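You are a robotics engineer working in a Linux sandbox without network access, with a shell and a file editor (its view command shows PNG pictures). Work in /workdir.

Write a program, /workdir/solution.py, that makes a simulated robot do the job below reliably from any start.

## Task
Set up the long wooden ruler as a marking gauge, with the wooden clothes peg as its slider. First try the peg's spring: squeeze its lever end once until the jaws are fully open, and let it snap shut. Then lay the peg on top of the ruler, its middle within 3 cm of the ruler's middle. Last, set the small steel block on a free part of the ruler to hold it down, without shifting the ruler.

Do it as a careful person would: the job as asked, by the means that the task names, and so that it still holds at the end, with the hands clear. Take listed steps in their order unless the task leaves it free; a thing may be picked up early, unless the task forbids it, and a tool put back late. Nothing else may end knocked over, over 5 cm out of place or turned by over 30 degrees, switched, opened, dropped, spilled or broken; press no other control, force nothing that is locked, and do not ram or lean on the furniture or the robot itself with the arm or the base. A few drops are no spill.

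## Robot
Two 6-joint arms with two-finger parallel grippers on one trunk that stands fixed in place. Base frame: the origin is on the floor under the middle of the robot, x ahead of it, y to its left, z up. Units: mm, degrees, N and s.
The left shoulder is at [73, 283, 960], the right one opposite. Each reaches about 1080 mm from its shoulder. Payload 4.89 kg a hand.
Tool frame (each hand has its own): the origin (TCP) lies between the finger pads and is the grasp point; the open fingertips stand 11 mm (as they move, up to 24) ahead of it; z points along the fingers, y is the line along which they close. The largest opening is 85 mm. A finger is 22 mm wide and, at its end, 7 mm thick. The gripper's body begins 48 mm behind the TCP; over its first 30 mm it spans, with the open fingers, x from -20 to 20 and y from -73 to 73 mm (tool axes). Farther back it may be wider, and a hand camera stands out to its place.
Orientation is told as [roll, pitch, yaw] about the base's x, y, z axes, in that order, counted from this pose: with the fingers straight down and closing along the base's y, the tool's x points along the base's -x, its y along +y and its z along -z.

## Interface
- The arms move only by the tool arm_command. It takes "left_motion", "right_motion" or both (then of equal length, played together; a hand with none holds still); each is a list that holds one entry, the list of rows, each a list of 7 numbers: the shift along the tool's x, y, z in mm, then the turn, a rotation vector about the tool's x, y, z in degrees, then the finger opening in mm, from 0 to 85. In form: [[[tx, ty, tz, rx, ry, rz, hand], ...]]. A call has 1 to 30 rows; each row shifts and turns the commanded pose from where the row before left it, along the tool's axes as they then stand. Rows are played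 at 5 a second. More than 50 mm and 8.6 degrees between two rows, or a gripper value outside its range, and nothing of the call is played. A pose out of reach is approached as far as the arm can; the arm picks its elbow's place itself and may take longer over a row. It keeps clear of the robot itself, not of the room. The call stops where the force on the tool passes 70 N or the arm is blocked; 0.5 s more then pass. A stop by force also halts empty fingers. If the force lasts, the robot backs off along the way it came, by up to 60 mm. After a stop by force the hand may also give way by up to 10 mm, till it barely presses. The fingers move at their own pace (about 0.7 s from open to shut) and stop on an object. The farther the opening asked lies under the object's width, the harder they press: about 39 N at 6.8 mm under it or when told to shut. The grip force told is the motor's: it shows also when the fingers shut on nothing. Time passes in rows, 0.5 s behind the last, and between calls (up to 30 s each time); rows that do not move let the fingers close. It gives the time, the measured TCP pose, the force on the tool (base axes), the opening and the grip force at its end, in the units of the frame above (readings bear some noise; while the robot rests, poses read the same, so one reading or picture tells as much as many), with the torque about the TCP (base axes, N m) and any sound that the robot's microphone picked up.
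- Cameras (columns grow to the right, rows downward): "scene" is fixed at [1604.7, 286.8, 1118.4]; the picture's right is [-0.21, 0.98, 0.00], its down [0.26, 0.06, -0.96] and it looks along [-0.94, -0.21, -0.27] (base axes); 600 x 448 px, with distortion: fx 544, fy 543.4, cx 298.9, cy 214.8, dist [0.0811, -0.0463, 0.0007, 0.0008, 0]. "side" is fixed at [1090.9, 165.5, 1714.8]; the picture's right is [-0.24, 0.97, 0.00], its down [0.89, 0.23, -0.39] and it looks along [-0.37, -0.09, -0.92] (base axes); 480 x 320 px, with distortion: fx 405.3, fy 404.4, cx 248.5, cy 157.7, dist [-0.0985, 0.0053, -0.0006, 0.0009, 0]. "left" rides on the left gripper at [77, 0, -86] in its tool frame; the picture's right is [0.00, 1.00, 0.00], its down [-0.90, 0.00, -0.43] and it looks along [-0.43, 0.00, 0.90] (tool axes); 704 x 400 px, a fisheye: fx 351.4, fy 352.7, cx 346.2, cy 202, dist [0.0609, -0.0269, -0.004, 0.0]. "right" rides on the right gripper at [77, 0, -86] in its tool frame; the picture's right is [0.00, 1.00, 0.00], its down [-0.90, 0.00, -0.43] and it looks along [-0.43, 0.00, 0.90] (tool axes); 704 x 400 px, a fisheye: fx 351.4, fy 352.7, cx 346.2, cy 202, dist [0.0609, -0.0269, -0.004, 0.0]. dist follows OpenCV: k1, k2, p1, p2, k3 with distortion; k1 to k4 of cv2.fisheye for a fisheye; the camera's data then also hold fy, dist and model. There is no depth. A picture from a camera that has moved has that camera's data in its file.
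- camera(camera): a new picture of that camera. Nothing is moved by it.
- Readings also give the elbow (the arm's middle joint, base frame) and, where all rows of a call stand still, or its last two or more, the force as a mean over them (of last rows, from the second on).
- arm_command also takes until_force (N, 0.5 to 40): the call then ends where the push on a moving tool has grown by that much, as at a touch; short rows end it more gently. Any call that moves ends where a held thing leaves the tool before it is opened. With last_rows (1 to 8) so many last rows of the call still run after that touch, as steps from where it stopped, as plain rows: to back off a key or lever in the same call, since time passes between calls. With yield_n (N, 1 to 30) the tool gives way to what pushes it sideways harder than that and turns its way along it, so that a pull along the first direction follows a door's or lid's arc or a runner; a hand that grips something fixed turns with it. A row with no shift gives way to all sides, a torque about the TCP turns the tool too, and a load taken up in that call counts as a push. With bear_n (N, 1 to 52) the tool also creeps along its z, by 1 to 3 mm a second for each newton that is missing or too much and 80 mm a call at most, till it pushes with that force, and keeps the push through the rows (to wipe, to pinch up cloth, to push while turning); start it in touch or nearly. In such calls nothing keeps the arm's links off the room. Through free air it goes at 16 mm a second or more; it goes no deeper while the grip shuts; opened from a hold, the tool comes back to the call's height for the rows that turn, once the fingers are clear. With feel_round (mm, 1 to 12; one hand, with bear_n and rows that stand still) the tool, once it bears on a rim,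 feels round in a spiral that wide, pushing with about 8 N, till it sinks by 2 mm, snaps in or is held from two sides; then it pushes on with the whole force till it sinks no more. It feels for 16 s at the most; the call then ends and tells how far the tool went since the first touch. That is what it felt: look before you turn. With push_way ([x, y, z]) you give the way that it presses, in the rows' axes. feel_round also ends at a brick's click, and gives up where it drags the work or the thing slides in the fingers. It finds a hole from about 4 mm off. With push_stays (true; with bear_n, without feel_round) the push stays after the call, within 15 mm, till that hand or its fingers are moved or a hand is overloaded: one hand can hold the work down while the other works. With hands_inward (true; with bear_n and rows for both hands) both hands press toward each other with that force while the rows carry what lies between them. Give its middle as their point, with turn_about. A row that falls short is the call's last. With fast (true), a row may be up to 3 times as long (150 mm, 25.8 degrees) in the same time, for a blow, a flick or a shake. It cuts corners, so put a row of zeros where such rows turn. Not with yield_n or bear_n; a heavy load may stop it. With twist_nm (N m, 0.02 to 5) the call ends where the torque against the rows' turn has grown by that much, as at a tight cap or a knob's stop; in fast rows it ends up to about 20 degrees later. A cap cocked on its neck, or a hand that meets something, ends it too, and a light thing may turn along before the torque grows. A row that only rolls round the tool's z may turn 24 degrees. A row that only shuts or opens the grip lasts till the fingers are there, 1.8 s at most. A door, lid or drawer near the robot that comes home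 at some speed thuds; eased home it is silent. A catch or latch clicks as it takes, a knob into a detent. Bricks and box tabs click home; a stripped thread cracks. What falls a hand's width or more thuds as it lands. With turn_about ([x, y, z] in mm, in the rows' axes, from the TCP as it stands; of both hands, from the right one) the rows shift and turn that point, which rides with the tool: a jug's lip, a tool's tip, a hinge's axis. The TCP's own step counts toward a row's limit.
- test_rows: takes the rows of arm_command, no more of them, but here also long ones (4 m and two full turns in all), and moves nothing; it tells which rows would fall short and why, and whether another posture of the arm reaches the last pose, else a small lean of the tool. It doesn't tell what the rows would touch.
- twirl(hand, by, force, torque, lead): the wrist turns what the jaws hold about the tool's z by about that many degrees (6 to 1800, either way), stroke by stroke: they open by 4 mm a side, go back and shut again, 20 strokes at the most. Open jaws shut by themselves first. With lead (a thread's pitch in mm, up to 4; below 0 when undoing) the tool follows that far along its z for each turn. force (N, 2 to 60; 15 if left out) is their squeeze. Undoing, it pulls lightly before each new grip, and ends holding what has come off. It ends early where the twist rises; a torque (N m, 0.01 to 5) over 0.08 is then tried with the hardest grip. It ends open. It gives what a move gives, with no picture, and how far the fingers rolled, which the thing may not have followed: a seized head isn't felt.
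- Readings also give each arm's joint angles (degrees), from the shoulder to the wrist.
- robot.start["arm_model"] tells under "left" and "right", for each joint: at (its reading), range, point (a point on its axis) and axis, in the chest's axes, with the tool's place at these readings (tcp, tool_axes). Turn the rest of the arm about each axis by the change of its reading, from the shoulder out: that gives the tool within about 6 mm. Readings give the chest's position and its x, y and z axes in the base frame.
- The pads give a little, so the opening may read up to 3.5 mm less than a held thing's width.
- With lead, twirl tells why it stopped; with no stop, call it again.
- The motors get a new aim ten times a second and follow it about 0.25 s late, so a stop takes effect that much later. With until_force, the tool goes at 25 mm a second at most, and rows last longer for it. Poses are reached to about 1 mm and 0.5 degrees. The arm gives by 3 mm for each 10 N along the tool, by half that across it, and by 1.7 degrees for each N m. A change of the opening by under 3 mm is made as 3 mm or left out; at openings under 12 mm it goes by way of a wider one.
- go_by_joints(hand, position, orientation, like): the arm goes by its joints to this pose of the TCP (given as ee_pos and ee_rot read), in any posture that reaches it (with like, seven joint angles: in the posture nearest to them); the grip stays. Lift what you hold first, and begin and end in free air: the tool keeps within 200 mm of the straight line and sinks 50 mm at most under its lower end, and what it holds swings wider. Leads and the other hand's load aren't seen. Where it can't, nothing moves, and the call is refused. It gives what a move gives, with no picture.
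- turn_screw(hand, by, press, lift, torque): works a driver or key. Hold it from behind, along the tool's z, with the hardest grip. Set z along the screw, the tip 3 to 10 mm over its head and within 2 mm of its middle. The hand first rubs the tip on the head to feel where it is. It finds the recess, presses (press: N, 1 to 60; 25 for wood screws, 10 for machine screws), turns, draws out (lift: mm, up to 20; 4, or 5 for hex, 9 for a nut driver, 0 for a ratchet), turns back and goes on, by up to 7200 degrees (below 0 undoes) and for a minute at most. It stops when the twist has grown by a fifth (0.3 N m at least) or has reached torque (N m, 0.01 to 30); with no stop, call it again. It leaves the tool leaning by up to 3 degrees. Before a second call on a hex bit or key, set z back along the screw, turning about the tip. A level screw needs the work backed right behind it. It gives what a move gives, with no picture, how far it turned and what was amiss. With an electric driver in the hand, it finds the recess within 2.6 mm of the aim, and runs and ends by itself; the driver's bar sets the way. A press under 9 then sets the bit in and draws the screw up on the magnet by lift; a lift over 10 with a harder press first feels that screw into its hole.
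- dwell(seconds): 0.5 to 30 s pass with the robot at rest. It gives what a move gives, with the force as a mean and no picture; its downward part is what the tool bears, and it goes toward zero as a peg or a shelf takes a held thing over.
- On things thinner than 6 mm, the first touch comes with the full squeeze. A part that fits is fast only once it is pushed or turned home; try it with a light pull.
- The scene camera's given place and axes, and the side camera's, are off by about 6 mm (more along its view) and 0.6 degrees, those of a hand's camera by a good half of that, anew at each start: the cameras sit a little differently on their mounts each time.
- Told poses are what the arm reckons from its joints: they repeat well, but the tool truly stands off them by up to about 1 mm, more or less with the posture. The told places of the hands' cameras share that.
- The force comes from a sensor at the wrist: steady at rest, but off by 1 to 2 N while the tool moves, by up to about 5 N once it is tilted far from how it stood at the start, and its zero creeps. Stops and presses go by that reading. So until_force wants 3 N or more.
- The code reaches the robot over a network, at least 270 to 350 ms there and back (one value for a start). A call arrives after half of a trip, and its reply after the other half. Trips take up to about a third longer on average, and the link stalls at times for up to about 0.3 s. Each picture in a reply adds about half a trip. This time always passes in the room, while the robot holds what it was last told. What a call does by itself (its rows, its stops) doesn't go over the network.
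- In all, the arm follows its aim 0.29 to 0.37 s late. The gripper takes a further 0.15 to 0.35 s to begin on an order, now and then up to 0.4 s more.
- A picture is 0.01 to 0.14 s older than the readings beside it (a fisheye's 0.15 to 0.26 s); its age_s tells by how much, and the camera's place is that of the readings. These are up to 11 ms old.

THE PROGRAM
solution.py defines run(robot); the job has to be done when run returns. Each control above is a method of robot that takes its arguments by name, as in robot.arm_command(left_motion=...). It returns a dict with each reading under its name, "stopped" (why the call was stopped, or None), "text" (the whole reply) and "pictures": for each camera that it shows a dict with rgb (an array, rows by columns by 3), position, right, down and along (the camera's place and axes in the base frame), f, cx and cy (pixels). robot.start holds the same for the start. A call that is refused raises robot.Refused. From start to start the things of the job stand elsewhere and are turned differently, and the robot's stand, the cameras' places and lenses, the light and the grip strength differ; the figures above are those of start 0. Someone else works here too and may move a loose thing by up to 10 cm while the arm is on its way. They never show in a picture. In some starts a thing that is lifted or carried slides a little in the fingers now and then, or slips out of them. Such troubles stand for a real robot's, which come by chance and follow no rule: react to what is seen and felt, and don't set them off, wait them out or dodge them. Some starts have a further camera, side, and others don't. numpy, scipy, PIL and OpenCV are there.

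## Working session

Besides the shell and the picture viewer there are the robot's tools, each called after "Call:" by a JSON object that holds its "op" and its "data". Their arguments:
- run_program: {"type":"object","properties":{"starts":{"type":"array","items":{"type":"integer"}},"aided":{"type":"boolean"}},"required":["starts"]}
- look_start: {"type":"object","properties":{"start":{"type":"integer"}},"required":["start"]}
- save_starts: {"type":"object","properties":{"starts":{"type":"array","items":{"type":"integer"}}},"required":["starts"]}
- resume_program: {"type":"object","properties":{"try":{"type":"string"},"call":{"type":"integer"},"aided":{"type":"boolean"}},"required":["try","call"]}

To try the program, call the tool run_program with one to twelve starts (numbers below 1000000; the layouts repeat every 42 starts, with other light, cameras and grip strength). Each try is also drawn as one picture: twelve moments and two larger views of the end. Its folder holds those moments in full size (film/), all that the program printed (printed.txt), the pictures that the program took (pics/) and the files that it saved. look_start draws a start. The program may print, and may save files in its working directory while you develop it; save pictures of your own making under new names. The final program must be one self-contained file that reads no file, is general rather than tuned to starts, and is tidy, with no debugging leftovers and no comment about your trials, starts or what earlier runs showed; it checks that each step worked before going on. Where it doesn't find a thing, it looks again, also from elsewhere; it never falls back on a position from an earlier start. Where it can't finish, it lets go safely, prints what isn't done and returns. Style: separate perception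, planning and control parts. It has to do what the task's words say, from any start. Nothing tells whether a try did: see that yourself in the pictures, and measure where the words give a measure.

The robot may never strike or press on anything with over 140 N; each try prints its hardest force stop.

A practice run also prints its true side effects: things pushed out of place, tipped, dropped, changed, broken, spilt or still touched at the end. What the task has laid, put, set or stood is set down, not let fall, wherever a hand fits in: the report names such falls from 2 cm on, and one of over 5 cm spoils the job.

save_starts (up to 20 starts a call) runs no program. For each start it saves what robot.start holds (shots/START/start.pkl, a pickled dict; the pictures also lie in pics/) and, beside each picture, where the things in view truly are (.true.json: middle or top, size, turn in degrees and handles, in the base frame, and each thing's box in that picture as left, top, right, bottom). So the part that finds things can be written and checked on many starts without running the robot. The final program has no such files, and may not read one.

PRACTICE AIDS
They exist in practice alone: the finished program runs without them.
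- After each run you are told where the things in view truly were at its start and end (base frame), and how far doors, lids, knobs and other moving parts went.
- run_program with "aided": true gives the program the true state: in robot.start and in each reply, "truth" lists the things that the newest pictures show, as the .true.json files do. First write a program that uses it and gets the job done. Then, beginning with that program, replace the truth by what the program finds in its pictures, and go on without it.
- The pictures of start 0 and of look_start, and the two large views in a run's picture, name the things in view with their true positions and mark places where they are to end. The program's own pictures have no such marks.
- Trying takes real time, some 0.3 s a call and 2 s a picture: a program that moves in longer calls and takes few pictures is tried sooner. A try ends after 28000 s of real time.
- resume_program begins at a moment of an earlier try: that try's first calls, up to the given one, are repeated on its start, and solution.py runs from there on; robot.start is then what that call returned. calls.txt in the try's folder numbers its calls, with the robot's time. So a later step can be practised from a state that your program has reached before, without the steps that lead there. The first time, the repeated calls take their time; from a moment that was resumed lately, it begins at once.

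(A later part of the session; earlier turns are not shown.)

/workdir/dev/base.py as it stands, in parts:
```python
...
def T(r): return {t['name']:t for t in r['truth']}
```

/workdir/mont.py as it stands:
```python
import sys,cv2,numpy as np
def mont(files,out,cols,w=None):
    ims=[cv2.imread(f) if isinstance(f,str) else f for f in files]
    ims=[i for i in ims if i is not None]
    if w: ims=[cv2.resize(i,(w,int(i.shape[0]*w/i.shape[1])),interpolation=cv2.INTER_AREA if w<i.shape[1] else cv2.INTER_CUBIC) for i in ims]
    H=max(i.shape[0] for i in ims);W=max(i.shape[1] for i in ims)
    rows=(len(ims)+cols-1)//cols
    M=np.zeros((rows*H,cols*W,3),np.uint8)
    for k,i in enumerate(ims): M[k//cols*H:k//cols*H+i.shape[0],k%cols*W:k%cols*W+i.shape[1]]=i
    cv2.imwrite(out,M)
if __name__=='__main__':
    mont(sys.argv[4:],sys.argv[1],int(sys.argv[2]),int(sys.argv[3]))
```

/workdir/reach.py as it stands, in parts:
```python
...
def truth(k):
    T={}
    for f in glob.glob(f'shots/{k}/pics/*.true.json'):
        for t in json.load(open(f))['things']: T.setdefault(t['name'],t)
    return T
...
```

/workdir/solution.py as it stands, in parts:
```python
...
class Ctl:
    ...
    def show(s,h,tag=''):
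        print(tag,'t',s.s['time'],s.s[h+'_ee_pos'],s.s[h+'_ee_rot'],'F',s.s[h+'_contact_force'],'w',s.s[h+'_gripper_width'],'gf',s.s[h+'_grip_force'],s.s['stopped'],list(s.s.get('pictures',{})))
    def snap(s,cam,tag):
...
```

View /workdir/v/a.png

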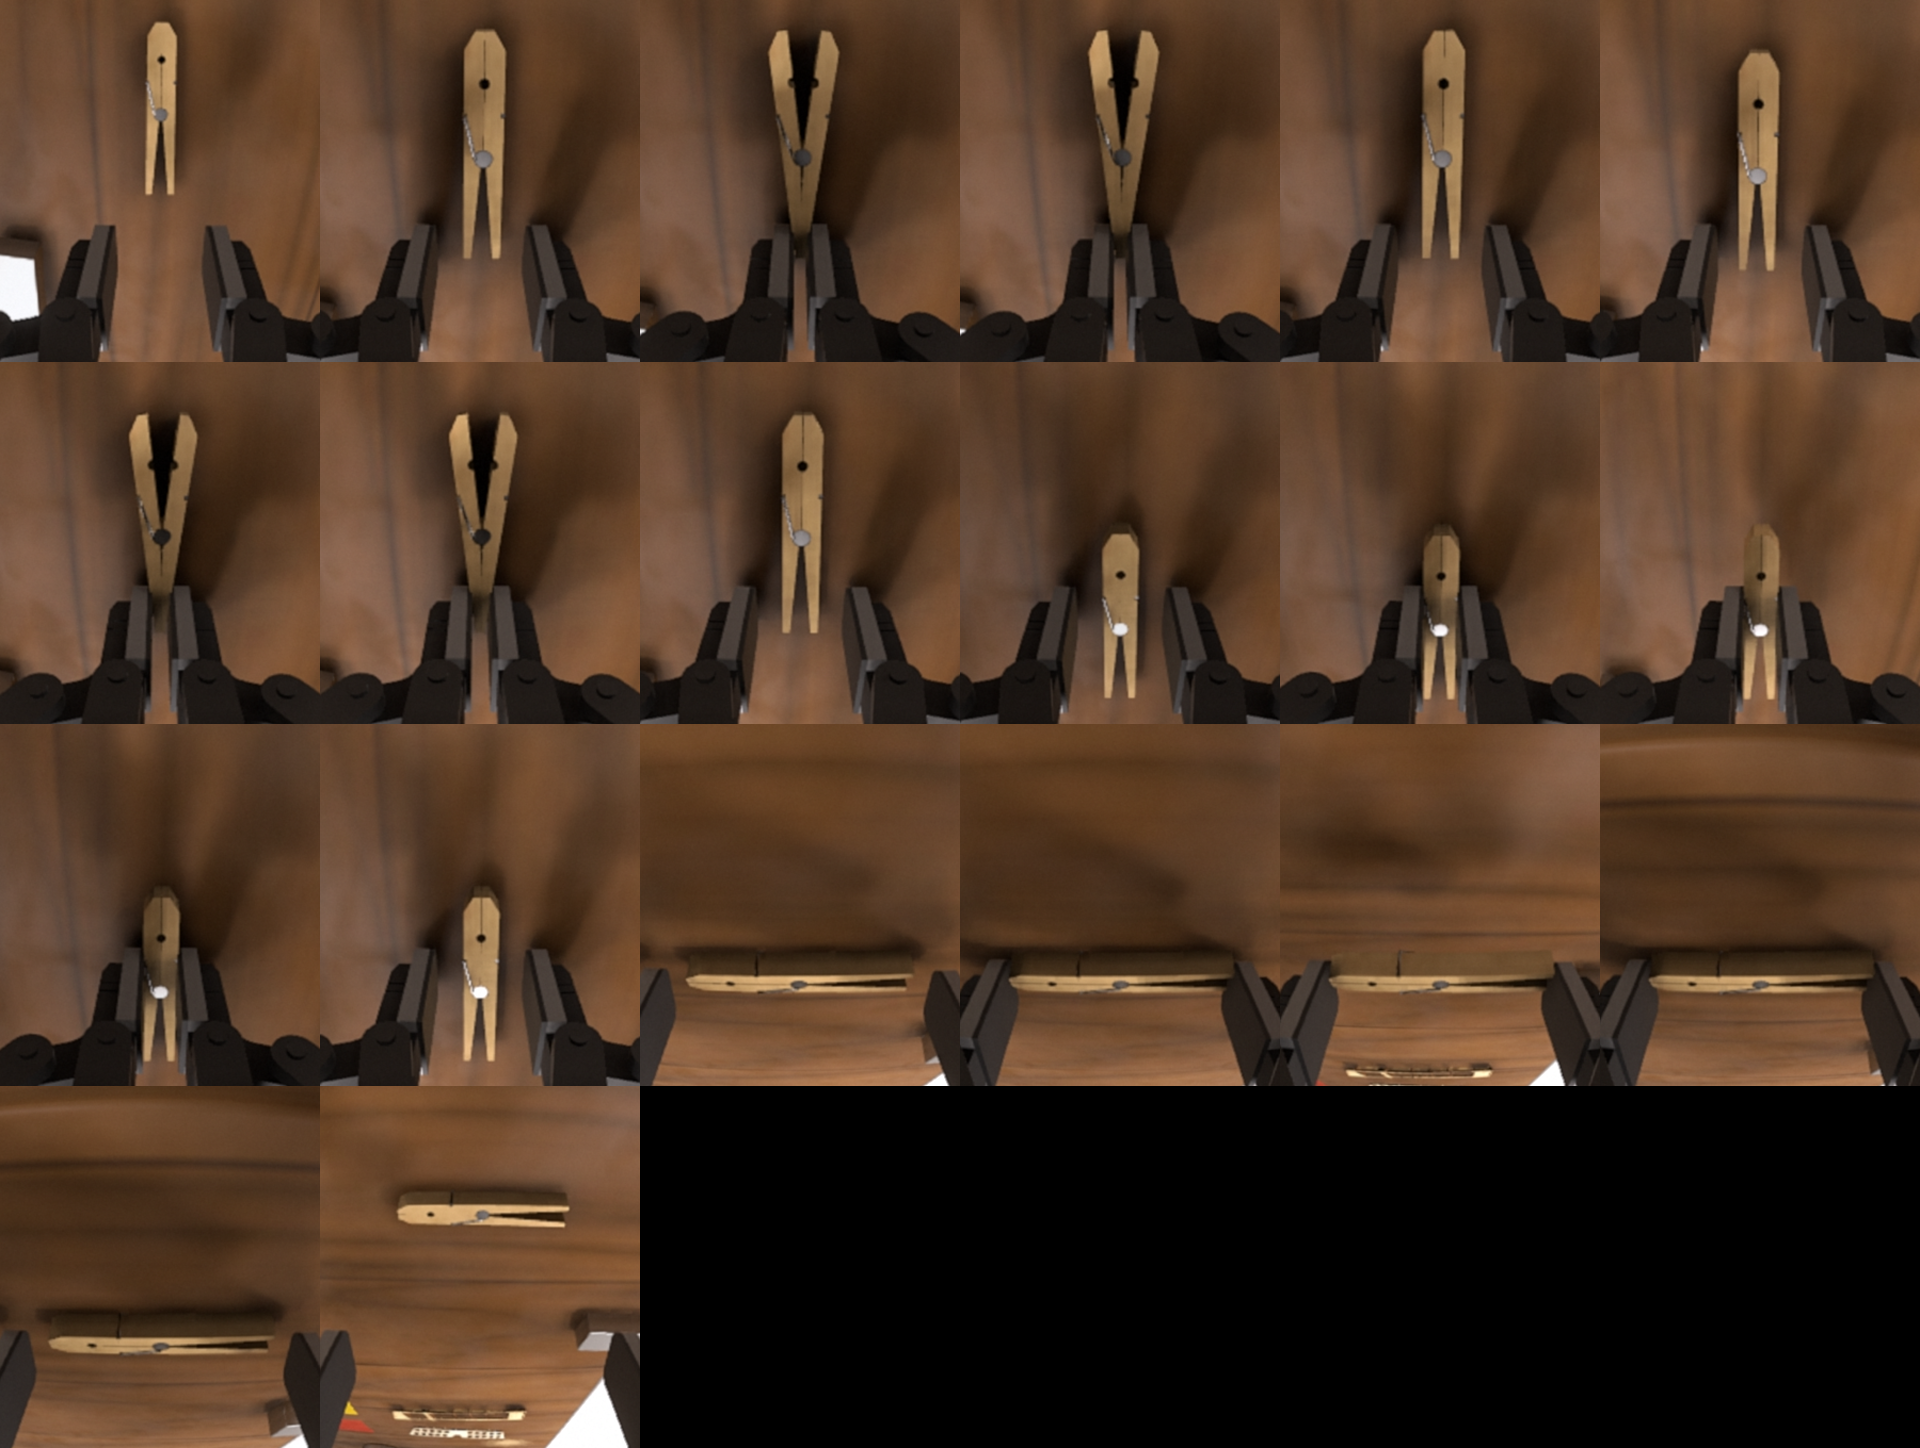

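```bash
cd /workdir; cat > dev/a_head.py <<'E'
"""Marking gauge: try the peg's spring, lay the peg on the ruler, weigh the ruler down.

Units are mm, degrees and N in the robot's base frame. A tool pose is
[x, y, z, roll, pitch, yaw]; a thing's pose is [x, y, z of its underside, yaw of its length].
"""
from dataclasses import dataclass

import cv2
import numpy as np
from scipy import ndimage, optimize
from scipy.spatial.transform import Rotation


# ======================================================================================
# What is known beforehand: the things and the gripper
# ======================================================================================

@dataclass(frozen=True)
class Shape:
    name: str
    length: float
    width: float
    height: float


RULER = Shape("ruler", 312.0, 34.0, 3.0)
PEG = Shape("peg", 72.0, 12.0, 9.0)  # its yaw points from the jaws to the lever end
BLOCK = Shape("block", 50.0, 25.0, 15.0)

FULL_OPENING = 85.0
FINGER_WIDTH = 22.0
FINGER_THICKNESS = 7.0
FINGERS_DOWN = np.diag([-1.0, 1.0, -1.0])


def fingertip_reach(opening):
    """How far the fingertips stand ahead of the TCP; they swing on an arc as they close."""
    return np.sqrt(57.15 ** 2 - (opening / 2 - 6.3) ** 2) - 32.9


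def tool_axes(angles):
    """The tool's axes, as columns, for one or many [roll, pitch, yaw]."""
    return Rotation.from_euler("xyz", angles, degrees=True).as_matrix() @ FINGERS_DOWN


def wrap(angle, period=360.0):
    return (angle + period / 2) % period - period / 2


def turned(points, yaw):
    """Points [x, y, ...] turned about the vertical."""
    points = np.asarray(points, float)
    cos, sin = np.cos(np.radians(yaw)), np.sin(np.radians(yaw))
    x, y, *rest = np.moveaxis(points, -1, 0)
    return np.stack(np.broadcast_arrays(cos * x - sin * y, sin * x + cos * y, *rest), axis=-1)


def to_base(pose, points):
    """Points given in a thing's own frame, in the base frame."""
    return turned(points, pose[..., 3]) + pose[..., :3]


def to_thing(pose, points):
    """The [x, y] of base frame points in a thing's own frame."""
    return turned(np.asarray(points)[..., :2] - pose[:2], -pose[3])


def distance_to(shape, pose, points):
    """Level distance from points to a thing's footprint."""
    beyond = np.abs(to_thing(pose, points)) - [shape.length / 2, shape.width / 2]
    return np.linalg.norm(np.maximum(beyond, 0.0), axis=-1)


class Unfinished(Exception):
    """The job cannot go on."""

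E
cat > dev/c_plan.py <<'E'

# ======================================================================================
# Planning
# ======================================================================================

class Reach:
    """Which tool poses one arm can take, worked out from its joint model."""

    STRETCH_SPARE = 7.0
    ROLL_SPARE = 4.0

    def __init__(self, model, chest_position, chest_axes):
        point = np.array(model["point"]) @ chest_axes + chest_position
        tcp = np.array(model["tcp"]) @ chest_axes + chest_position
        _, hinge, _, _, _, swivel, roll = np.array(model["axis"]) @ chest_axes
        wrist = point[5] + swivel * ((point[6] - point[5]) @ swivel)
        links = np.diff(point[[1, 3, 4]], axis=0)
        self.shoulder = point[0]
        self.tool_length = abs((tcp - wrist) @ roll)
        self.wrist_length = np.linalg.norm(wrist - point[5])
        self.side_step = (wrist - self.shoulder) @ hinge
        self.arm_length = np.linalg.norm(np.cross(links, hinge), axis=1).sum()
        self.roll_limit = model["range"][6][1]

    def posture(self, poses):
        """For each tool pose: the distance from shoulder to wrist, and the wrist's roll."""
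        axes = tool_axes(poses[:, 3:])
        wrist = poses[:, :3] - self.tool_length * axes[:, :, 2] - self.shoulder
        radius = np.maximum(np.hypot(wrist[:, 0], wrist[:, 1]), abs(self.side_step))
        swing = np.arctan2(wrist[:, 1], wrist[:, 0]) - np.arcsin(self.side_step / radius)
        hinge = turned([0.0, 1.0, 0.0], np.degrees(swing))
        swivel = np.cross(axes[:, :, 2], hinge)
        swivel /= np.linalg.norm(swivel, axis=1, keepdims=True)
        arm = wrist - self.wrist_length * swivel - self.side_step * hinge
        roll = np.arctan2((swivel * axes[:, :, 1]).sum(1), -(swivel * axes[:, :, 0]).sum(1))
        return np.linalg.norm(arm, axis=1), np.degrees(roll)

    def allows(self, poses, caution=1.0):
        stretch, roll = self.posture(np.atleast_2d(poses))
        return ((stretch < self.arm_length - caution * self.STRETCH_SPARE)
                & (np.abs(roll) < self.roll_limit - caution * self.ROLL_SPARE))

    def drawn_in(self, poses):
        """The poses, each moved toward the shoulder as far as it takes to be reached."""
        poses = np.array(poses, float, ndmin=2)
        limit = self.arm_length - self.STRETCH_SPARE / 2
        for _ in range(8):
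            excess = np.maximum(self.posture(poses)[0] - limit, 0.0)
            outward = poses[:, :2] - self.shoulder[:2]
            poses[:, :2] -= outward * (excess / np.linalg.norm(outward, axis=1))[:, None]
        return poses

    def change(self, start, end):
        """From one tool pose to another, turning the way round that the wrist allows."""
        short = np.append(end[:5] - start[:5], wrap(end[5] - start[5]))
        roll = self.posture(start + np.linspace(0, 1, 20)[:, None] * short)[1]
        if np.abs(np.diff(roll)).max() > 180.0:
            short[5] -= np.copysign(360.0, short[5])
        return short

    def allows_line(self, start, end):
        line = start + np.linspace(0, 1, 20)[:, None] * self.change(start, end)
        return self.allows(line, caution=0.0).all()


@dataclass(frozen=True)
class Grip:
    """How the tool stands to a thing that lies on a level surface."""

    shape: Shape
    turn: float         # the tool's yaw less the thing's: 0 or 180 takes the sides, else the ends
    lean: float         # pitch about the closing line, to reach farther
    skew: float = 0.0   # roll, to reach farther still; the thing settles square to the pads
    along: float = 0.0  # from the thing's middle, along its length

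    @property
    def by_ends(self):
        return self.turn % 180 != 0

    @property
    def span(self):
        return self.shape.length if self.by_ends else self.shape.width

    @property
    def opening(self):
        return min(self.span + 18.0, FULL_OPENING)

    @property
    def cost(self):
        """Upright grips on the sides are the surest, and a low camera sees least."""
        ends = self.shape.length / self.shape.width if self.by_ends else 0.0
        low_camera = max(-self.lean - 15.0, 0.0)
        return (abs(self.lean) * (1 + abs(self.lean) / 12) + 2 * low_camera
                + 12 * abs(self.skew) + 5 * ends)

    def tool_poses(self, thing_poses):
        """The tool poses that take this grip, the fingertips just clear of the surface."""
        thing_poses = np.asarray(thing_poses, float)
        axes = tool_axes([self.skew, self.lean, self.turn])
        corners = [[x * FINGER_WIDTH / 2, y * (w / 2 + FINGER_THICKNESS), fingertip_reach(w)]
                   for x in (-1, 1) for y in (-1, 1) for w in (self.span - 2.0, self.opening)]
        clearance = 2.0 if self.shape.height < 12.0 or self.skew else 3.0
        low_corner = -FINGER_WIDTH / 2 * np.clip(self.lean / 40.0, -0.7, 0.7)
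        pinch = axes @ [low_corner, 0.0, fingertip_reach(self.span) - self.shape.height / 3]
        tcp = [self.along - pinch[0], -pinch[1], clearance - (corners @ axes[2]).min()]
        angles = np.broadcast_arrays(self.skew, self.lean, thing_poses[..., 3] + self.turn)
        return np.concatenate([to_base(thing_poses, tcp), np.stack(angles, axis=-1)], axis=-1)

    def has_room(self, thing_poses, neighbours):
        """Whether the open fingers miss the neighbours, a dict of poses by shape."""
        thing_poses = np.atleast_2d(thing_poses)
        fingers = [[x, side * (self.opening / 2 + y), 0.0] for x in (-11, 0, 11)
                   for y in (0, FINGER_THICKNESS + 2) for side in (-1, 1)]
        fingers = to_base(thing_poses[:, None], turned(fingers, self.turn) + [self.along, 0, 0])
        room = np.ones(len(thing_poses), bool)
        for shape, pose in neighbours.items():
            below = pose[2] + shape.height < thing_poses[:, 2] + 1.0
            room &= below | (distance_to(shape, pose, fingers).min(axis=1) > 2.0)
        return room


def carrying_grips(shape):
    """All grips to carry a thing by; the peg's sides are taken ahead of its spring."""
    skews = (0, -5, 5, -10, 10, -15, 15) if shape is BLOCK else (0,)
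    return [Grip(shape, turn, lean, skew, -5.0 if shape is PEG and turn % 180 == 0 else 0.0)
            for turn in (0, 90, 180, 270) for lean in range(-48, 49, 3) for skew in skews
            if lean > -38 and (skew == 0 or abs(lean) > 20)]


def lever_grips(leverage):
    """Grips whose pads begin that far behind the peg's spring, the camera over its jaws."""
    return [Grip(PEG, 0, lean, along=leverage + FINGER_WIDTH / 2) for lean in (0, -3, 3)]


@dataclass
class Carry:
    """One hand takes a thing from where it lies to a goal."""

    hand: str
    grip: Grip
    goal: np.ndarray
    onto_ruler: bool


class Planner:
    """Chooses hands, grips and, where one hand cannot do it all, a stop on the table."""

    CARRY_COST = 70.0
    BLOCK_GAP = 28.0

    def __init__(self, reaches, poses):
        self.reaches = reaches
        self.poses = poses

    def can_take(self, hand, grip, thing_poses, caution=1.0):
        neighbours = {shape: pose for shape, pose in self.poses.items() if shape is not grip.shape}
        return (self.reaches[hand].allows(grip.tool_poses(thing_poses), caution)
                & grip.has_room(thing_poses, neighbours))

    def squeeze(self, leverage):
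        """The hand and grip that can squeeze the peg where it lies, or None."""
        peg = self.poses[PEG]
        hands = sorted(self.reaches,
                       key=lambda hand: np.linalg.norm(self.reaches[hand].shoulder - peg[:3]))
        return next(((hand, grip) for grip in lever_grips(leverage) for hand in hands
                     if self.can_take(hand, grip, peg)[0]), None)

    def seats(self, shape, table):
        """Poses on the ruler where the thing may end, with a cost for each."""
        ruler = self.poses[RULER]
        places = [0.0]
        if shape is BLOCK:
            peg = to_thing(ruler, self.poses[PEG])[0]
            apart = (PEG.length + BLOCK.length) / 2 + self.BLOCK_GAP
            places = [peg - apart, peg + apart]
        seats, costs = [], []
        for place in places:
            point = to_base(ruler, [place, 0.0, RULER.height])
            overhang = max(60.0 - table.depth(point), 0.0) if shape is BLOCK else 0.0
            for turn in range(0, 360, 30):
                seats.append([*point, ruler[3] + turn])
                costs.append(4 * overhang + (120.0 if turn % 180 else 0.0))
        return np.array(seats), np.array(costs)

    def carry(self, shape, table, leverage=None):
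        """The next carry on the thing's way to the ruler, or None if there is no way.

        With a leverage, the carry has to end on the table, where the peg can be squeezed.
        """
        seats, seat_costs = self.seats(shape, table)
        stops, stop_costs = self._stops(shape, table)
        stop_costs += self.CARRY_COST + self._onward_costs(shape, stops, seats, seat_costs)
        if leverage:
            upright = lever_grips(leverage)[0]
            workable = [self.can_take(hand, upright, stops, caution=3.0) for hand in self.reaches]
            stop_costs[~np.any(workable, axis=0)] = np.inf
            seat_costs = seat_costs + np.inf
        goals = np.concatenate([seats, stops])
        goal_costs = np.concatenate([seat_costs, stop_costs])

        best, best_cost = None, np.inf
        for grip in sorted(carrying_grips(shape), key=lambda grip: grip.cost):
            for hand, reach in self.reaches.items():
                if (grip.cost + goal_costs.min() >= best_cost
                        or not self.can_take(hand, grip, self.poses[shape])[0]):
                    continue
                held = settled(grip)
                start, ends = grip.tool_poses(self.poses[shape]), held.tool_poses(goals)
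                roll, end_rolls = reach.posture(start[None])[1], reach.posture(ends)[1]
                costs = grip.cost + goal_costs + 0.03 * abs(roll) + 0.05 * abs(end_rolls - roll)
                costs[~self.can_take(hand, held, goals)] = np.inf
                for index in np.argsort(costs)[:20]:
                    if costs[index] < best_cost and reach.allows_line(start, ends[index]):
                        best = Carry(hand, grip, goals[index], index < len(seats))
                        best_cost = costs[index]
        return best

    def _stops(self, shape, table):
        """Free poses on the table, the roomier and nearer the way the cheaper."""
        spots, room = table.free_spots()
        for other, pose in self.poses.items():
            if other is not shape:
                room = np.minimum(room, distance_to(other, pose, spots))
        roomy = room > shape.length / 2 + 8.0
        spots, room = spots[roomy], room[roomy]
        way = sum(np.linalg.norm(spots - self.poses[end][:2], axis=1) for end in (shape, RULER))
        costs = 0.02 * way + 1.5 * np.maximum(80.0 - room, 0.0)
        yaws = range(0, 360, 20)
        stops = np.array([[*spot, table.height, yaw] for spot in spots for yaw in yaws])
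        return stops.reshape(-1, 4), np.repeat(costs, len(yaws))

    def _onward_costs(self, shape, stops, seats, seat_costs):
        """For each stop, what the cheapest carry from there onto the ruler costs."""
        costs = np.full(len(stops), np.inf)
        for hand in self.reaches:
            for grip in sorted(carrying_grips(shape), key=lambda grip: grip.cost):
                seated = self.can_take(hand, grip, seats)
                if grip.skew or not seated.any():
                    continue
                cost = grip.cost + seat_costs[seated].min()
                dearer = np.flatnonzero(costs > cost)
                if len(dearer):
                    costs[dearer[self.can_take(hand, grip, stops[dearer], caution=2.5)]] = cost
        return costs


def settled(grip):
    """The grip once the lifted thing has turned square to the pads."""
    return Grip(grip.shape, grip.turn, grip.lean, 0.0, grip.along)

E
cat > tplan.py <<'E'
import pickle,time,numpy as np
exec(open('dev/a_head.py').read()+open('dev/c_plan.py').read())
from reach import truth
def true_poses(T):
    P={}
    if 'clothes peg' in T:
        t=T['clothes peg'];y=t['yaw'];c=np.array(t['centre'][:2])+turned([0,3.],y);P[PEG]=np.array([*c,t['foot_top_z'][0],y+180])
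    if 'ruler' in T: t=T['ruler'];P[RULER]=np.array([*t['centre'][:2],t['foot_top_z'][0],t['yaw']])
    if 'steel block' in T: t=T['steel block'];P[BLOCK]=np.array([*t['centre'][:2],t['foot_top_z'][0],t['yaw']+90])
    return P
class Tab:
    height=760.
    def __init__(s,e): s.e=e
    def depth(s,p): return p[0]-s.e
    def free_spots(s):
        g=np.array([[x,y] for x in np.arange(s.e,s.e+260,20) for y in range(-300,301,20)],float)
        return g,np.minimum(g[:,0]-s.e,s.e+260-g[:,0])
if __name__=='__main__':
  for k in range(42):
    s=pickle.load(open(f'shots/{k}/start.pkl','rb'));P=true_poses(truth(k))
    R={h:Reach(s['arm_model'][h],np.array(s['chest position']),np.array(s['chest axes'])) for h in('left','right')}
    if k==0: print(vars(R['left']),vars(R['right']))
    pl=Planner(R,P);tab=Tab(min(750,min(p[0] for p in P.values())-20));o=f'{k:2d}';t0=time.time()
    def do(c,sh):
        global o
        if c is None: o+=' NONE';return True
        g=c.grip;o+=f" {sh.name[0]}:{c.hand[0]}{g.turn}/{g.lean}/{g.skew}"+(f"->R{wrap(c.goal[3]-P[RULER][3],180):.0f}" if c.onto_ruler else f"->({c.goal[0]:.0f},{c.goal[1]:.0f})");P[sh]=c.goal;return c.onto_ruler
    if not pl.squeeze(27): do(pl.carry(PEG,tab,27),PEG)
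    h,g=pl.squeeze(27);o+=f' SQ{h[0]}{g.lean}'
    for sh in(PEG,BLOCK):
        while not do(pl.carry(sh,tab),sh): pass
    print(o,f'{time.time()-t0:.1f}s')
E
python3 tplan.py
```

```text
{'shoulder': array([ 60.084, 419.988, 959.9  ]), 'tool_length': np.float64(241.98008939818502), 'wrist_length': np.float64(100.02650109295627), 'side_step': np.float64(-134.01228536049123), 'arm_length': np.float64(817.0270483634957), 'roll_limit': 175.0} {'shoulder': array([  59.916, -420.012,  959.9  ]), 'tool_length': np.float64(242.05013685827683), 'wrist_length': np.float64(99.94789432379122), 'side_step': np.float64(134.0275353611012), 'arm_length': np.float64(816.9828382728051), 'roll_limit': 175.0}
 0 p:r270/-12/0->(870,20) SQl0 p:l180/0/0->R0 b:l180/0/0->R0 3.6s
 1 SQl3 p:l180/-12/0->R0 b:l0/0/0->R0 2.3s
 2 SQr0 p:r0/0/0->R0 b:r0/0/0->R0 1.5s
 3 SQr0 p:l180/0/0->R0 b:l0/0/0->R0 1.2s
 4 SQr0 p:l180/0/0->R0 b:l180/0/0->R0 1.8s
 5 SQr0 p:r0/0/0->R0 b:r180/-6/0->R0 2.9s
 6 SQr0 p:r180/0/0->(850,40) p:l180/0/0->R0 b:r270/39/0->(910,120) b:l0/0/0->R0 7.5s
 7 p:r270/-9/0->(910,-140) SQr0 p:r180/0/0->R0 b:r0/-3/0->R0 2.9s
 8 SQl0 p:l180/0/0->R0 b:l180/0/0->R0 1.8s
 9 p:r270/-24/0->(890,-120) SQr0 p:l90/39/0->R0 b:l90/24/0->R0 6.1s
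10 SQr0 p:l180/0/0->R0 NONE 2.1s
11 SQr0 p:l180/-9/0->R0 b:r0/-3/0->(870,20) b:l0/0/0->R0 3.9s
12 SQr0 p:r0/0/0->(830,-40) p:l180/0/0->R0 b:l0/0/0->R0 3.8s
13 SQl0 p:l180/-9/0->R0 b:l180/0/0->R0 2.4s
14 SQr0 p:l180/0/0->R0 b:r0/0/0->R0 1.4s
15 SQr0 p:r270/-15/0->R0 b:r270/-6/0->R0 3.3s
16 p:r0/-3/0->(930,-200) SQr0 p:r180/0/0->R0 b:r0/-9/0->R0 3.8s
17 SQr0 p:r0/0/0->(830,60) p:l180/0/0->R0 b:r270/-27/0->(890,100) b:l180/0/0->R0 6.0s
18 SQr0 p:r180/0/0->(850,40) p:l180/0/0->R0 b:r90/39/-10->(890,60) b:l180/0/0->R0 6.6s
19 SQr0 p:r180/0/0->R0 b:r0/0/0->R0 2.2s
20 p:r270/-6/0->(870,-20) SQr0 p:r0/0/0->R0 b:r90/27/0->(850,0) b:l180/0/0->R0 4.5s
21 p:r270/-15/0->(830,180) SQl0 p:l180/0/0->R0 b:r180/30/0->(870,200) b:l0/0/0->R0 4.3s
22 SQl0 p:l180/-6/0->R0 b:l0/-15/0->R0 2.6s
23 SQr0 p:r180/0/0->R0 b:r180/-6/0->R0 2.2s
24 SQr0 p:r180/0/0->R0 b:l180/0/0->R0 2.5s
25 SQr0 p:r180/12/0->R0 b:r0/-12/0->(890,60) b:l0/0/0->R0 5.3s
26 SQl0 p:l180/0/0->R0 b:l180/0/0->R0 3.0s
27 SQr0 p:l270/-15/0->R0 b:l0/0/0->R0 3.2s
28 SQl0 p:l180/0/0->R0 b:r180/-6/0->(866,20) b:l180/0/0->R0 5.3s
29 p:r270/-12/0->(864,-40) SQr0 p:r0/0/0->R0 b:l180/-6/0->R0 3.5s
30 SQl0 p:l180/0/0->R0 b:r90/-18/0->R0 3.3s
31 SQl0 p:l180/0/0->R0 b:r270/-12/0->(850,120) b:l180/0/0->R0 3.6s
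32 SQr0 p:r180/0/0->R0 b:l0/21/0->R0 1.9s
33 p:r270/-12/0->(850,120) SQl0 p:l180/0/0->R0 b:l0/0/0->R0 2.3s
34 SQl0 p:l180/0/0->R0 b:r90/-9/0->R0 2.1s
35 SQr0 p:r180/18/0->R0 b:l180/0/0->R0 2.9s
36 SQr0 p:l270/-9/0->R0 b:l270/-18/0->R0 3.0s
37 p:r90/18/0->(850,40) SQl0 p:l180/0/0->R0 b:l180/21/0->R0 2.3s
38 SQr0 p:r0/0/0->R0 b:r0/0/0->R0 1.2s
39 SQl0 p:l180/0/0->R0 b:l0/-33/0->R0 1.8s
40 p:l90/27/0->(890,200) SQl0 p:l180/0/0->R0 b:l0/0/0->R0 4.1s
41 p:r180/9/0->(830,-40) SQr0 p:l180/0/0->R0 b:l180/0/0->R0 3.7s
```

```bash
cd /workdir; cat > t1.py <<'E'
from tplan import *
for k,h,sh in((10,'right',BLOCK),(18,'right',BLOCK),(6,'right',BLOCK)):
    s=pickle.load(open(f'shots/{k}/start.pkl','rb'));P=true_poses(truth(k))
    R=Reach(s['arm_model'][h],np.array(s['chest position']),np.array(s['chest axes']))
    for turn in (0,90,180,270):
      for skew in (-10,0,10):
        o=[]
        for lean in (-45,-42,-39,-36,-33,33,36,39,42,48):
            st,ro=R.posture(Grip(sh,turn,lean,skew).tool_poses(P[sh])[None])
            if st[0]<816:o.append(f'{lean}:{st[0]:.0f}/{ro[0]:.0f}')
        if o: print(k,turn,skew,*o)
E
python3 t1.py
```

```text
10 90 -10 36:814/176 39:807/176 42:800/176 48:791/177
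10 90 0 39:809/178 42:803/178 48:793/179
10 90 10 42:812/-179 48:802/-179
10 270 -10 -45:807/1 -42:812/1
10 270 0 -45:797/-1 -42:803/-2 -39:809/-2
10 270 10 -45:795/-4 -42:800/-4 -39:807/-4 -36:814/-4
18 0 -10 -45:805/-51 -42:808/-52 -39:812/-53
18 90 -10 36:812/-152 39:807/-153 42:803/-153 48:798/-155
18 180 10 39:812/127 42:808/128 48:803/130
18 270 10 -45:800/26 -42:803/27 -39:807/27 -36:812/28
6 0 0 -45:809/35 -42:812/36 -39:816/37
6 0 10 -45:783/30 -42:785/31 -39:789/32 -36:793/33 -33:797/34
6 90 -10 -45:777/-46 -42:780/-47 -39:784/-48 -36:789/-49 -33:795/-49
6 90 0 -45:801/-53 -42:805/-53 -39:810/-54 -36:815/-54
6 180 -10 33:797/-146 36:793/-147 39:789/-148 42:785/-149 48:781/-151
6 180 0 39:816/-143 42:812/-144 48:807/-146
6 270 0 36:815/126 39:810/126 42:805/127 48:797/128
6 270 10 33:795/131 36:789/131 39:784/132 42:780/133 48:774/136
```

```bash
cd /workdir; ls runs/006_start2/film; python3 mont.py v/a.png 2 600 $(ls runs/006_start2/film/* | sed -n '10,11p')
```

```text
00_0s.png
01_6s.png
02_12s.png
03_17s.png
04_22s.png
05_28s.png
06_28s.png
07_36s.png
08_44s.png
09_49s.png
10_58s.png
11_63s.png
```

View /workdir/v/a.png

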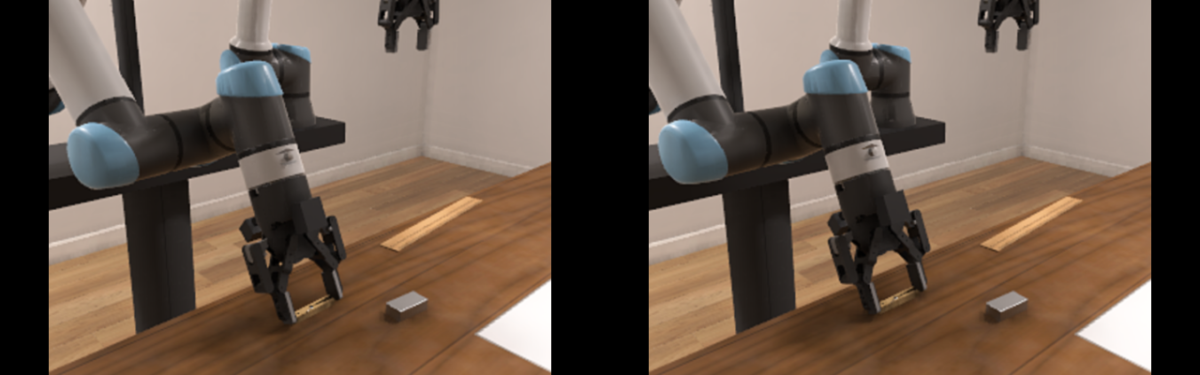

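```bash
cd /workdir; sed -i 's/for lean in range(-48, 49, 3) for skew in skews/for lean in range(-42, 49, 3) for skew in skews/; s/if lean > -38 and (skew == 0 or abs(lean) > 20)\]/if skew == 0 or abs(lean) > 20]/' dev/c_plan.py
cat > dev/d_arm.py <<'E'

# ======================================================================================
# Control
# ======================================================================================

def raised(pose, height):
    return pose + [0, 0, height, 0, 0, 0]


class Arm:
    """Moves one arm by tool poses in the base frame. Both arms share the newest readings."""

    ROWS_PER_CALL = 30
    TOUCH_FORCE = 4.0

    def __init__(self, robot, hand, readings):
        self.robot, self.hand, self.readings = robot, hand, readings
        self.reach = Reach(robot.start["arm_model"][hand],
                           np.array(readings["chest position"]), np.array(readings["chest axes"]))
        self.opening = FULL_OPENING

    @property
    def pose(self):
        return np.array([*self.readings[self.hand + "_ee_pos"],
                         *self.readings[self.hand + "_ee_rot"]])

    @property
    def width(self):
        return self.readings[self.hand + "_gripper_width"]

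    def picture(self):
        return self.robot.camera(camera=self.hand)["pictures"][self.hand]

    def set_fingers(self, opening):
        self.opening = opening
        self._send([[0.0] * 6 + [opening]] * 2)

    def move(self, goal, pace=1.0):
        """Goes there in a line, easing in and out. Tells why it was stopped, or None."""
        start = self.pose
        change = self.reach.change(start, goal)
        steps = max(np.linalg.norm(change[:3]) / 42.0, np.linalg.norm(change[3:]) / 7.0) / pace
        shares = (1 - np.cos(np.linspace(0, np.pi, int(steps * np.pi / 2) + 3)[1:])) / 2
        return self._follow(start + np.append(shares, 1.0)[:, None] * change)

    def move_exactly(self, goal, pace=1.0):
        stopped = self.move(goal, pace)
        miss = self.reach.change(self.pose, self.reach.drawn_in(goal)[0])
        if not stopped and np.abs(miss).max() > 0.7:
            stopped = self.move(goal, pace)
        return stopped

    def feel_toward(self, goal, force=TOUCH_FORCE):
        """Creeps toward the goal till it touches. Tells why it was stopped, or None."""
        start = self.pose
        change = self.reach.change(start, goal)
        shares = np.linspace(0, 1, int(np.linalg.norm(change[:3]) / 2.0) + 2)[1:]
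        return self._follow(start + shares[:, None] * change, until_force=force)

    def _follow(self, poses, **options):
        poses = np.vstack([self.pose, self.reach.drawn_in(poses)])
        axes = tool_axes(poses[:, 3:])
        rows = []
        for shift, before, after in zip(np.diff(poses[:, :3], axis=0), axes, axes[1:]):
            turn = Rotation.from_matrix(before.T @ after).as_rotvec(degrees=True)
            parts = int(max(np.linalg.norm(shift) / 49.0, np.linalg.norm(turn) / 8.5)) + 1
            for part in range(parts):
                now = before @ Rotation.from_rotvec(turn * part / parts, degrees=True).as_matrix()
                rows.append([*(shift @ now / parts), *(turn / parts), self.opening])
        for first in range(0, len(rows), self.ROWS_PER_CALL):
            stopped = self._send(rows[first:first + self.ROWS_PER_CALL], **options)
            if stopped:
                return stopped
        return None

    def _send(self, rows, **options):
        motion = {self.hand + "_motion": [np.array(rows, float).tolist()]}
        self.readings.update(self.robot.arm_command(**motion, **options))
        return self.readings["stopped"]

E
cat > dev/x_collect.py <<'E'
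import pickle
def true_poses(tr):
    T={t['name']:t for t in tr};P={}
    if 'clothes peg' in T:
        t=T['clothes peg'];y=t['yaw'];c=np.array(t['centre'][:2])+turned([0,3.],y);P[PEG]=np.array([*c,t['foot_top_z'][0],y+180])
    if 'ruler' in T: t=T['ruler'];P[RULER]=np.array([*t['centre'][:2],t['foot_top_z'][0],t['yaw']])
    if 'steel block' in T: t=T['steel block'];P[BLOCK]=np.array([*t['centre'][:2],t['foot_top_z'][0],t['yaw']+90])
    return P
class Tab:
    height=760.
    def __init__(s,e): s.e=e
    def depth(s,p): return p[0]-s.e
    def free_spots(s):
        g=np.array([[x,y] for x in np.arange(s.e,930,20) for y in range(-300,301,20)],float)
        return g,np.minimum(g[:,0]-s.e,940-g[:,0])
def run(robot):
    rd=dict(robot.start);A={h:Arm(robot,h,rd) for h in('left','right')}
    P=true_poses(robot.start['truth']);tab=Tab(min(750,min(p[0] for p in P.values())-20));pl=Planner({h:a.reach for h,a in A.items()},P);N=[0]
    def look(a,tag):
        r=robot.camera(camera=a.hand);new=true_poses(r['truth'])
        P.update(new)
        pickle.dump(dict(pic=r['pictures'][a.hand],pose=a.pose,width=a.width,hand=a.hand,truth={s.name:p.copy() for s,p in P.items()},raw=r['truth']),open(f'{N[0]:02d}_{tag}.pkl','wb'));N[0]+=1
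        print(N[0]-1,tag,rd['time'],a.hand,a.pose.round(1),a.width,[(t['name'][-3:],t['centre'],t.get('yaw',t.get('now')),t.get('tilt')) for t in r['truth'] if t['name'].split()[-1] in tag or (tag=='squeezed' and 'lever' in t['name'])])
    def mv(a,g,pace=1.,ex=False):
        s=(a.move_exactly if ex else a.move)(np.array(g,float),pace)
        e=a.reach.change(a.pose,a.reach.drawn_in(g)[0])
        if s or abs(e).max()>2.5: print('   STOP/MISS',s,e.round(1))
        return s
    def park(a):
        g=np.array([560,np.sign(a.reach.shoulder[1])*480,1000,0,0,0.])
        if np.linalg.norm(a.pose[:3]-g[:3])>20: mv(a,g)
    for h,sg in(('left',1),('right',-1)):
        for y in(90,330):
            mv(A[h],[760,sg*y,1060,0,5,0]);look(A[h],'survey')
    def down(sh,h,g):
        a=A[h];park(A['left' if h=='right' else 'right']);a.opening=FULL_OPENING
        p0=P[sh].copy();mv(a,raised(g.tool_poses(P[sh]),70));look(a,'hover_'+sh.name)
        if np.linalg.norm(P[sh][:2]-p0[:2])>5: print('   MOVED',p0,P[sh]);return False
        a.opening=g.opening;t=g.tool_poses(P[sh]);mv(a,raised(t,sh.height+6),ex=True);look(a,'low_'+sh.name)
        if np.linalg.norm(P[sh][:2]-p0[:2])>5: print('   MOVED low',p0,P[sh]);mv(a,raised(t,70));return False
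        s=a.feel_toward(raised(t,-10));print('   touch',(a.pose-t)[:3].round(1),bool(s))
        mv(a,t,ex=True);return True
    def carry(sh,c):
        a=A[c.hand];g=c.grip;print('CARRY',c)
        if not down(sh,c.hand,g): return False
        a.set_fingers(max(g.span-12,0));print('   width',a.width,rd[a.hand+'_grip_force'])
        t=settled(g).tool_poses(c.goal)
        s=mv(a,raised(a.pose,30),.5) or mv(a,raised(t,27),.6,True)
        look(a,('over_' if c.onto_ruler else 'stop_')+sh.name)
        if not s:
            s=mv(a,raised(t,8),.5)
        if not s:
            s2=a.feel_toward(raised(t,-6));print('   put',(a.pose-t)[:3].round(1),s2 and s2[28:70],a.width)
        a.set_fingers(g.opening);mv(a,raised(a.pose,25),.5);a.opening=FULL_OPENING;mv(a,raised(a.pose,50));look(a,'after_'+sh.name)
        return c.onto_ruler and not s
    for i in range(6):
        q=pl.squeeze(27)
        if not q: carry(PEG,pl.carry(PEG,tab,27));continue
        if not down(PEG,*q): continue
        a=A[q[0]];a.set_fingers(0);look(a,'squeezed');print('   gf',rd[a.hand+'_grip_force']);a.set_fingers(30);look(a,'shut_peg');mv(a,raised(a.pose,70));break
    for sh in(PEG,BLOCK):
        for i in range(6):
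            c=pl.carry(sh,tab)
            if c is None: print('NO PLAN');break
            if carry(sh,c): break
    for a in A.values(): park(a)
    mv(A['left'],[760,200,1060,0,5,0]);look(A['left'],'final')
E
cat dev/a_head.py dev/c_plan.py dev/d_arm.py dev/x_collect.py > solution.py
```

```text
(no output)
```

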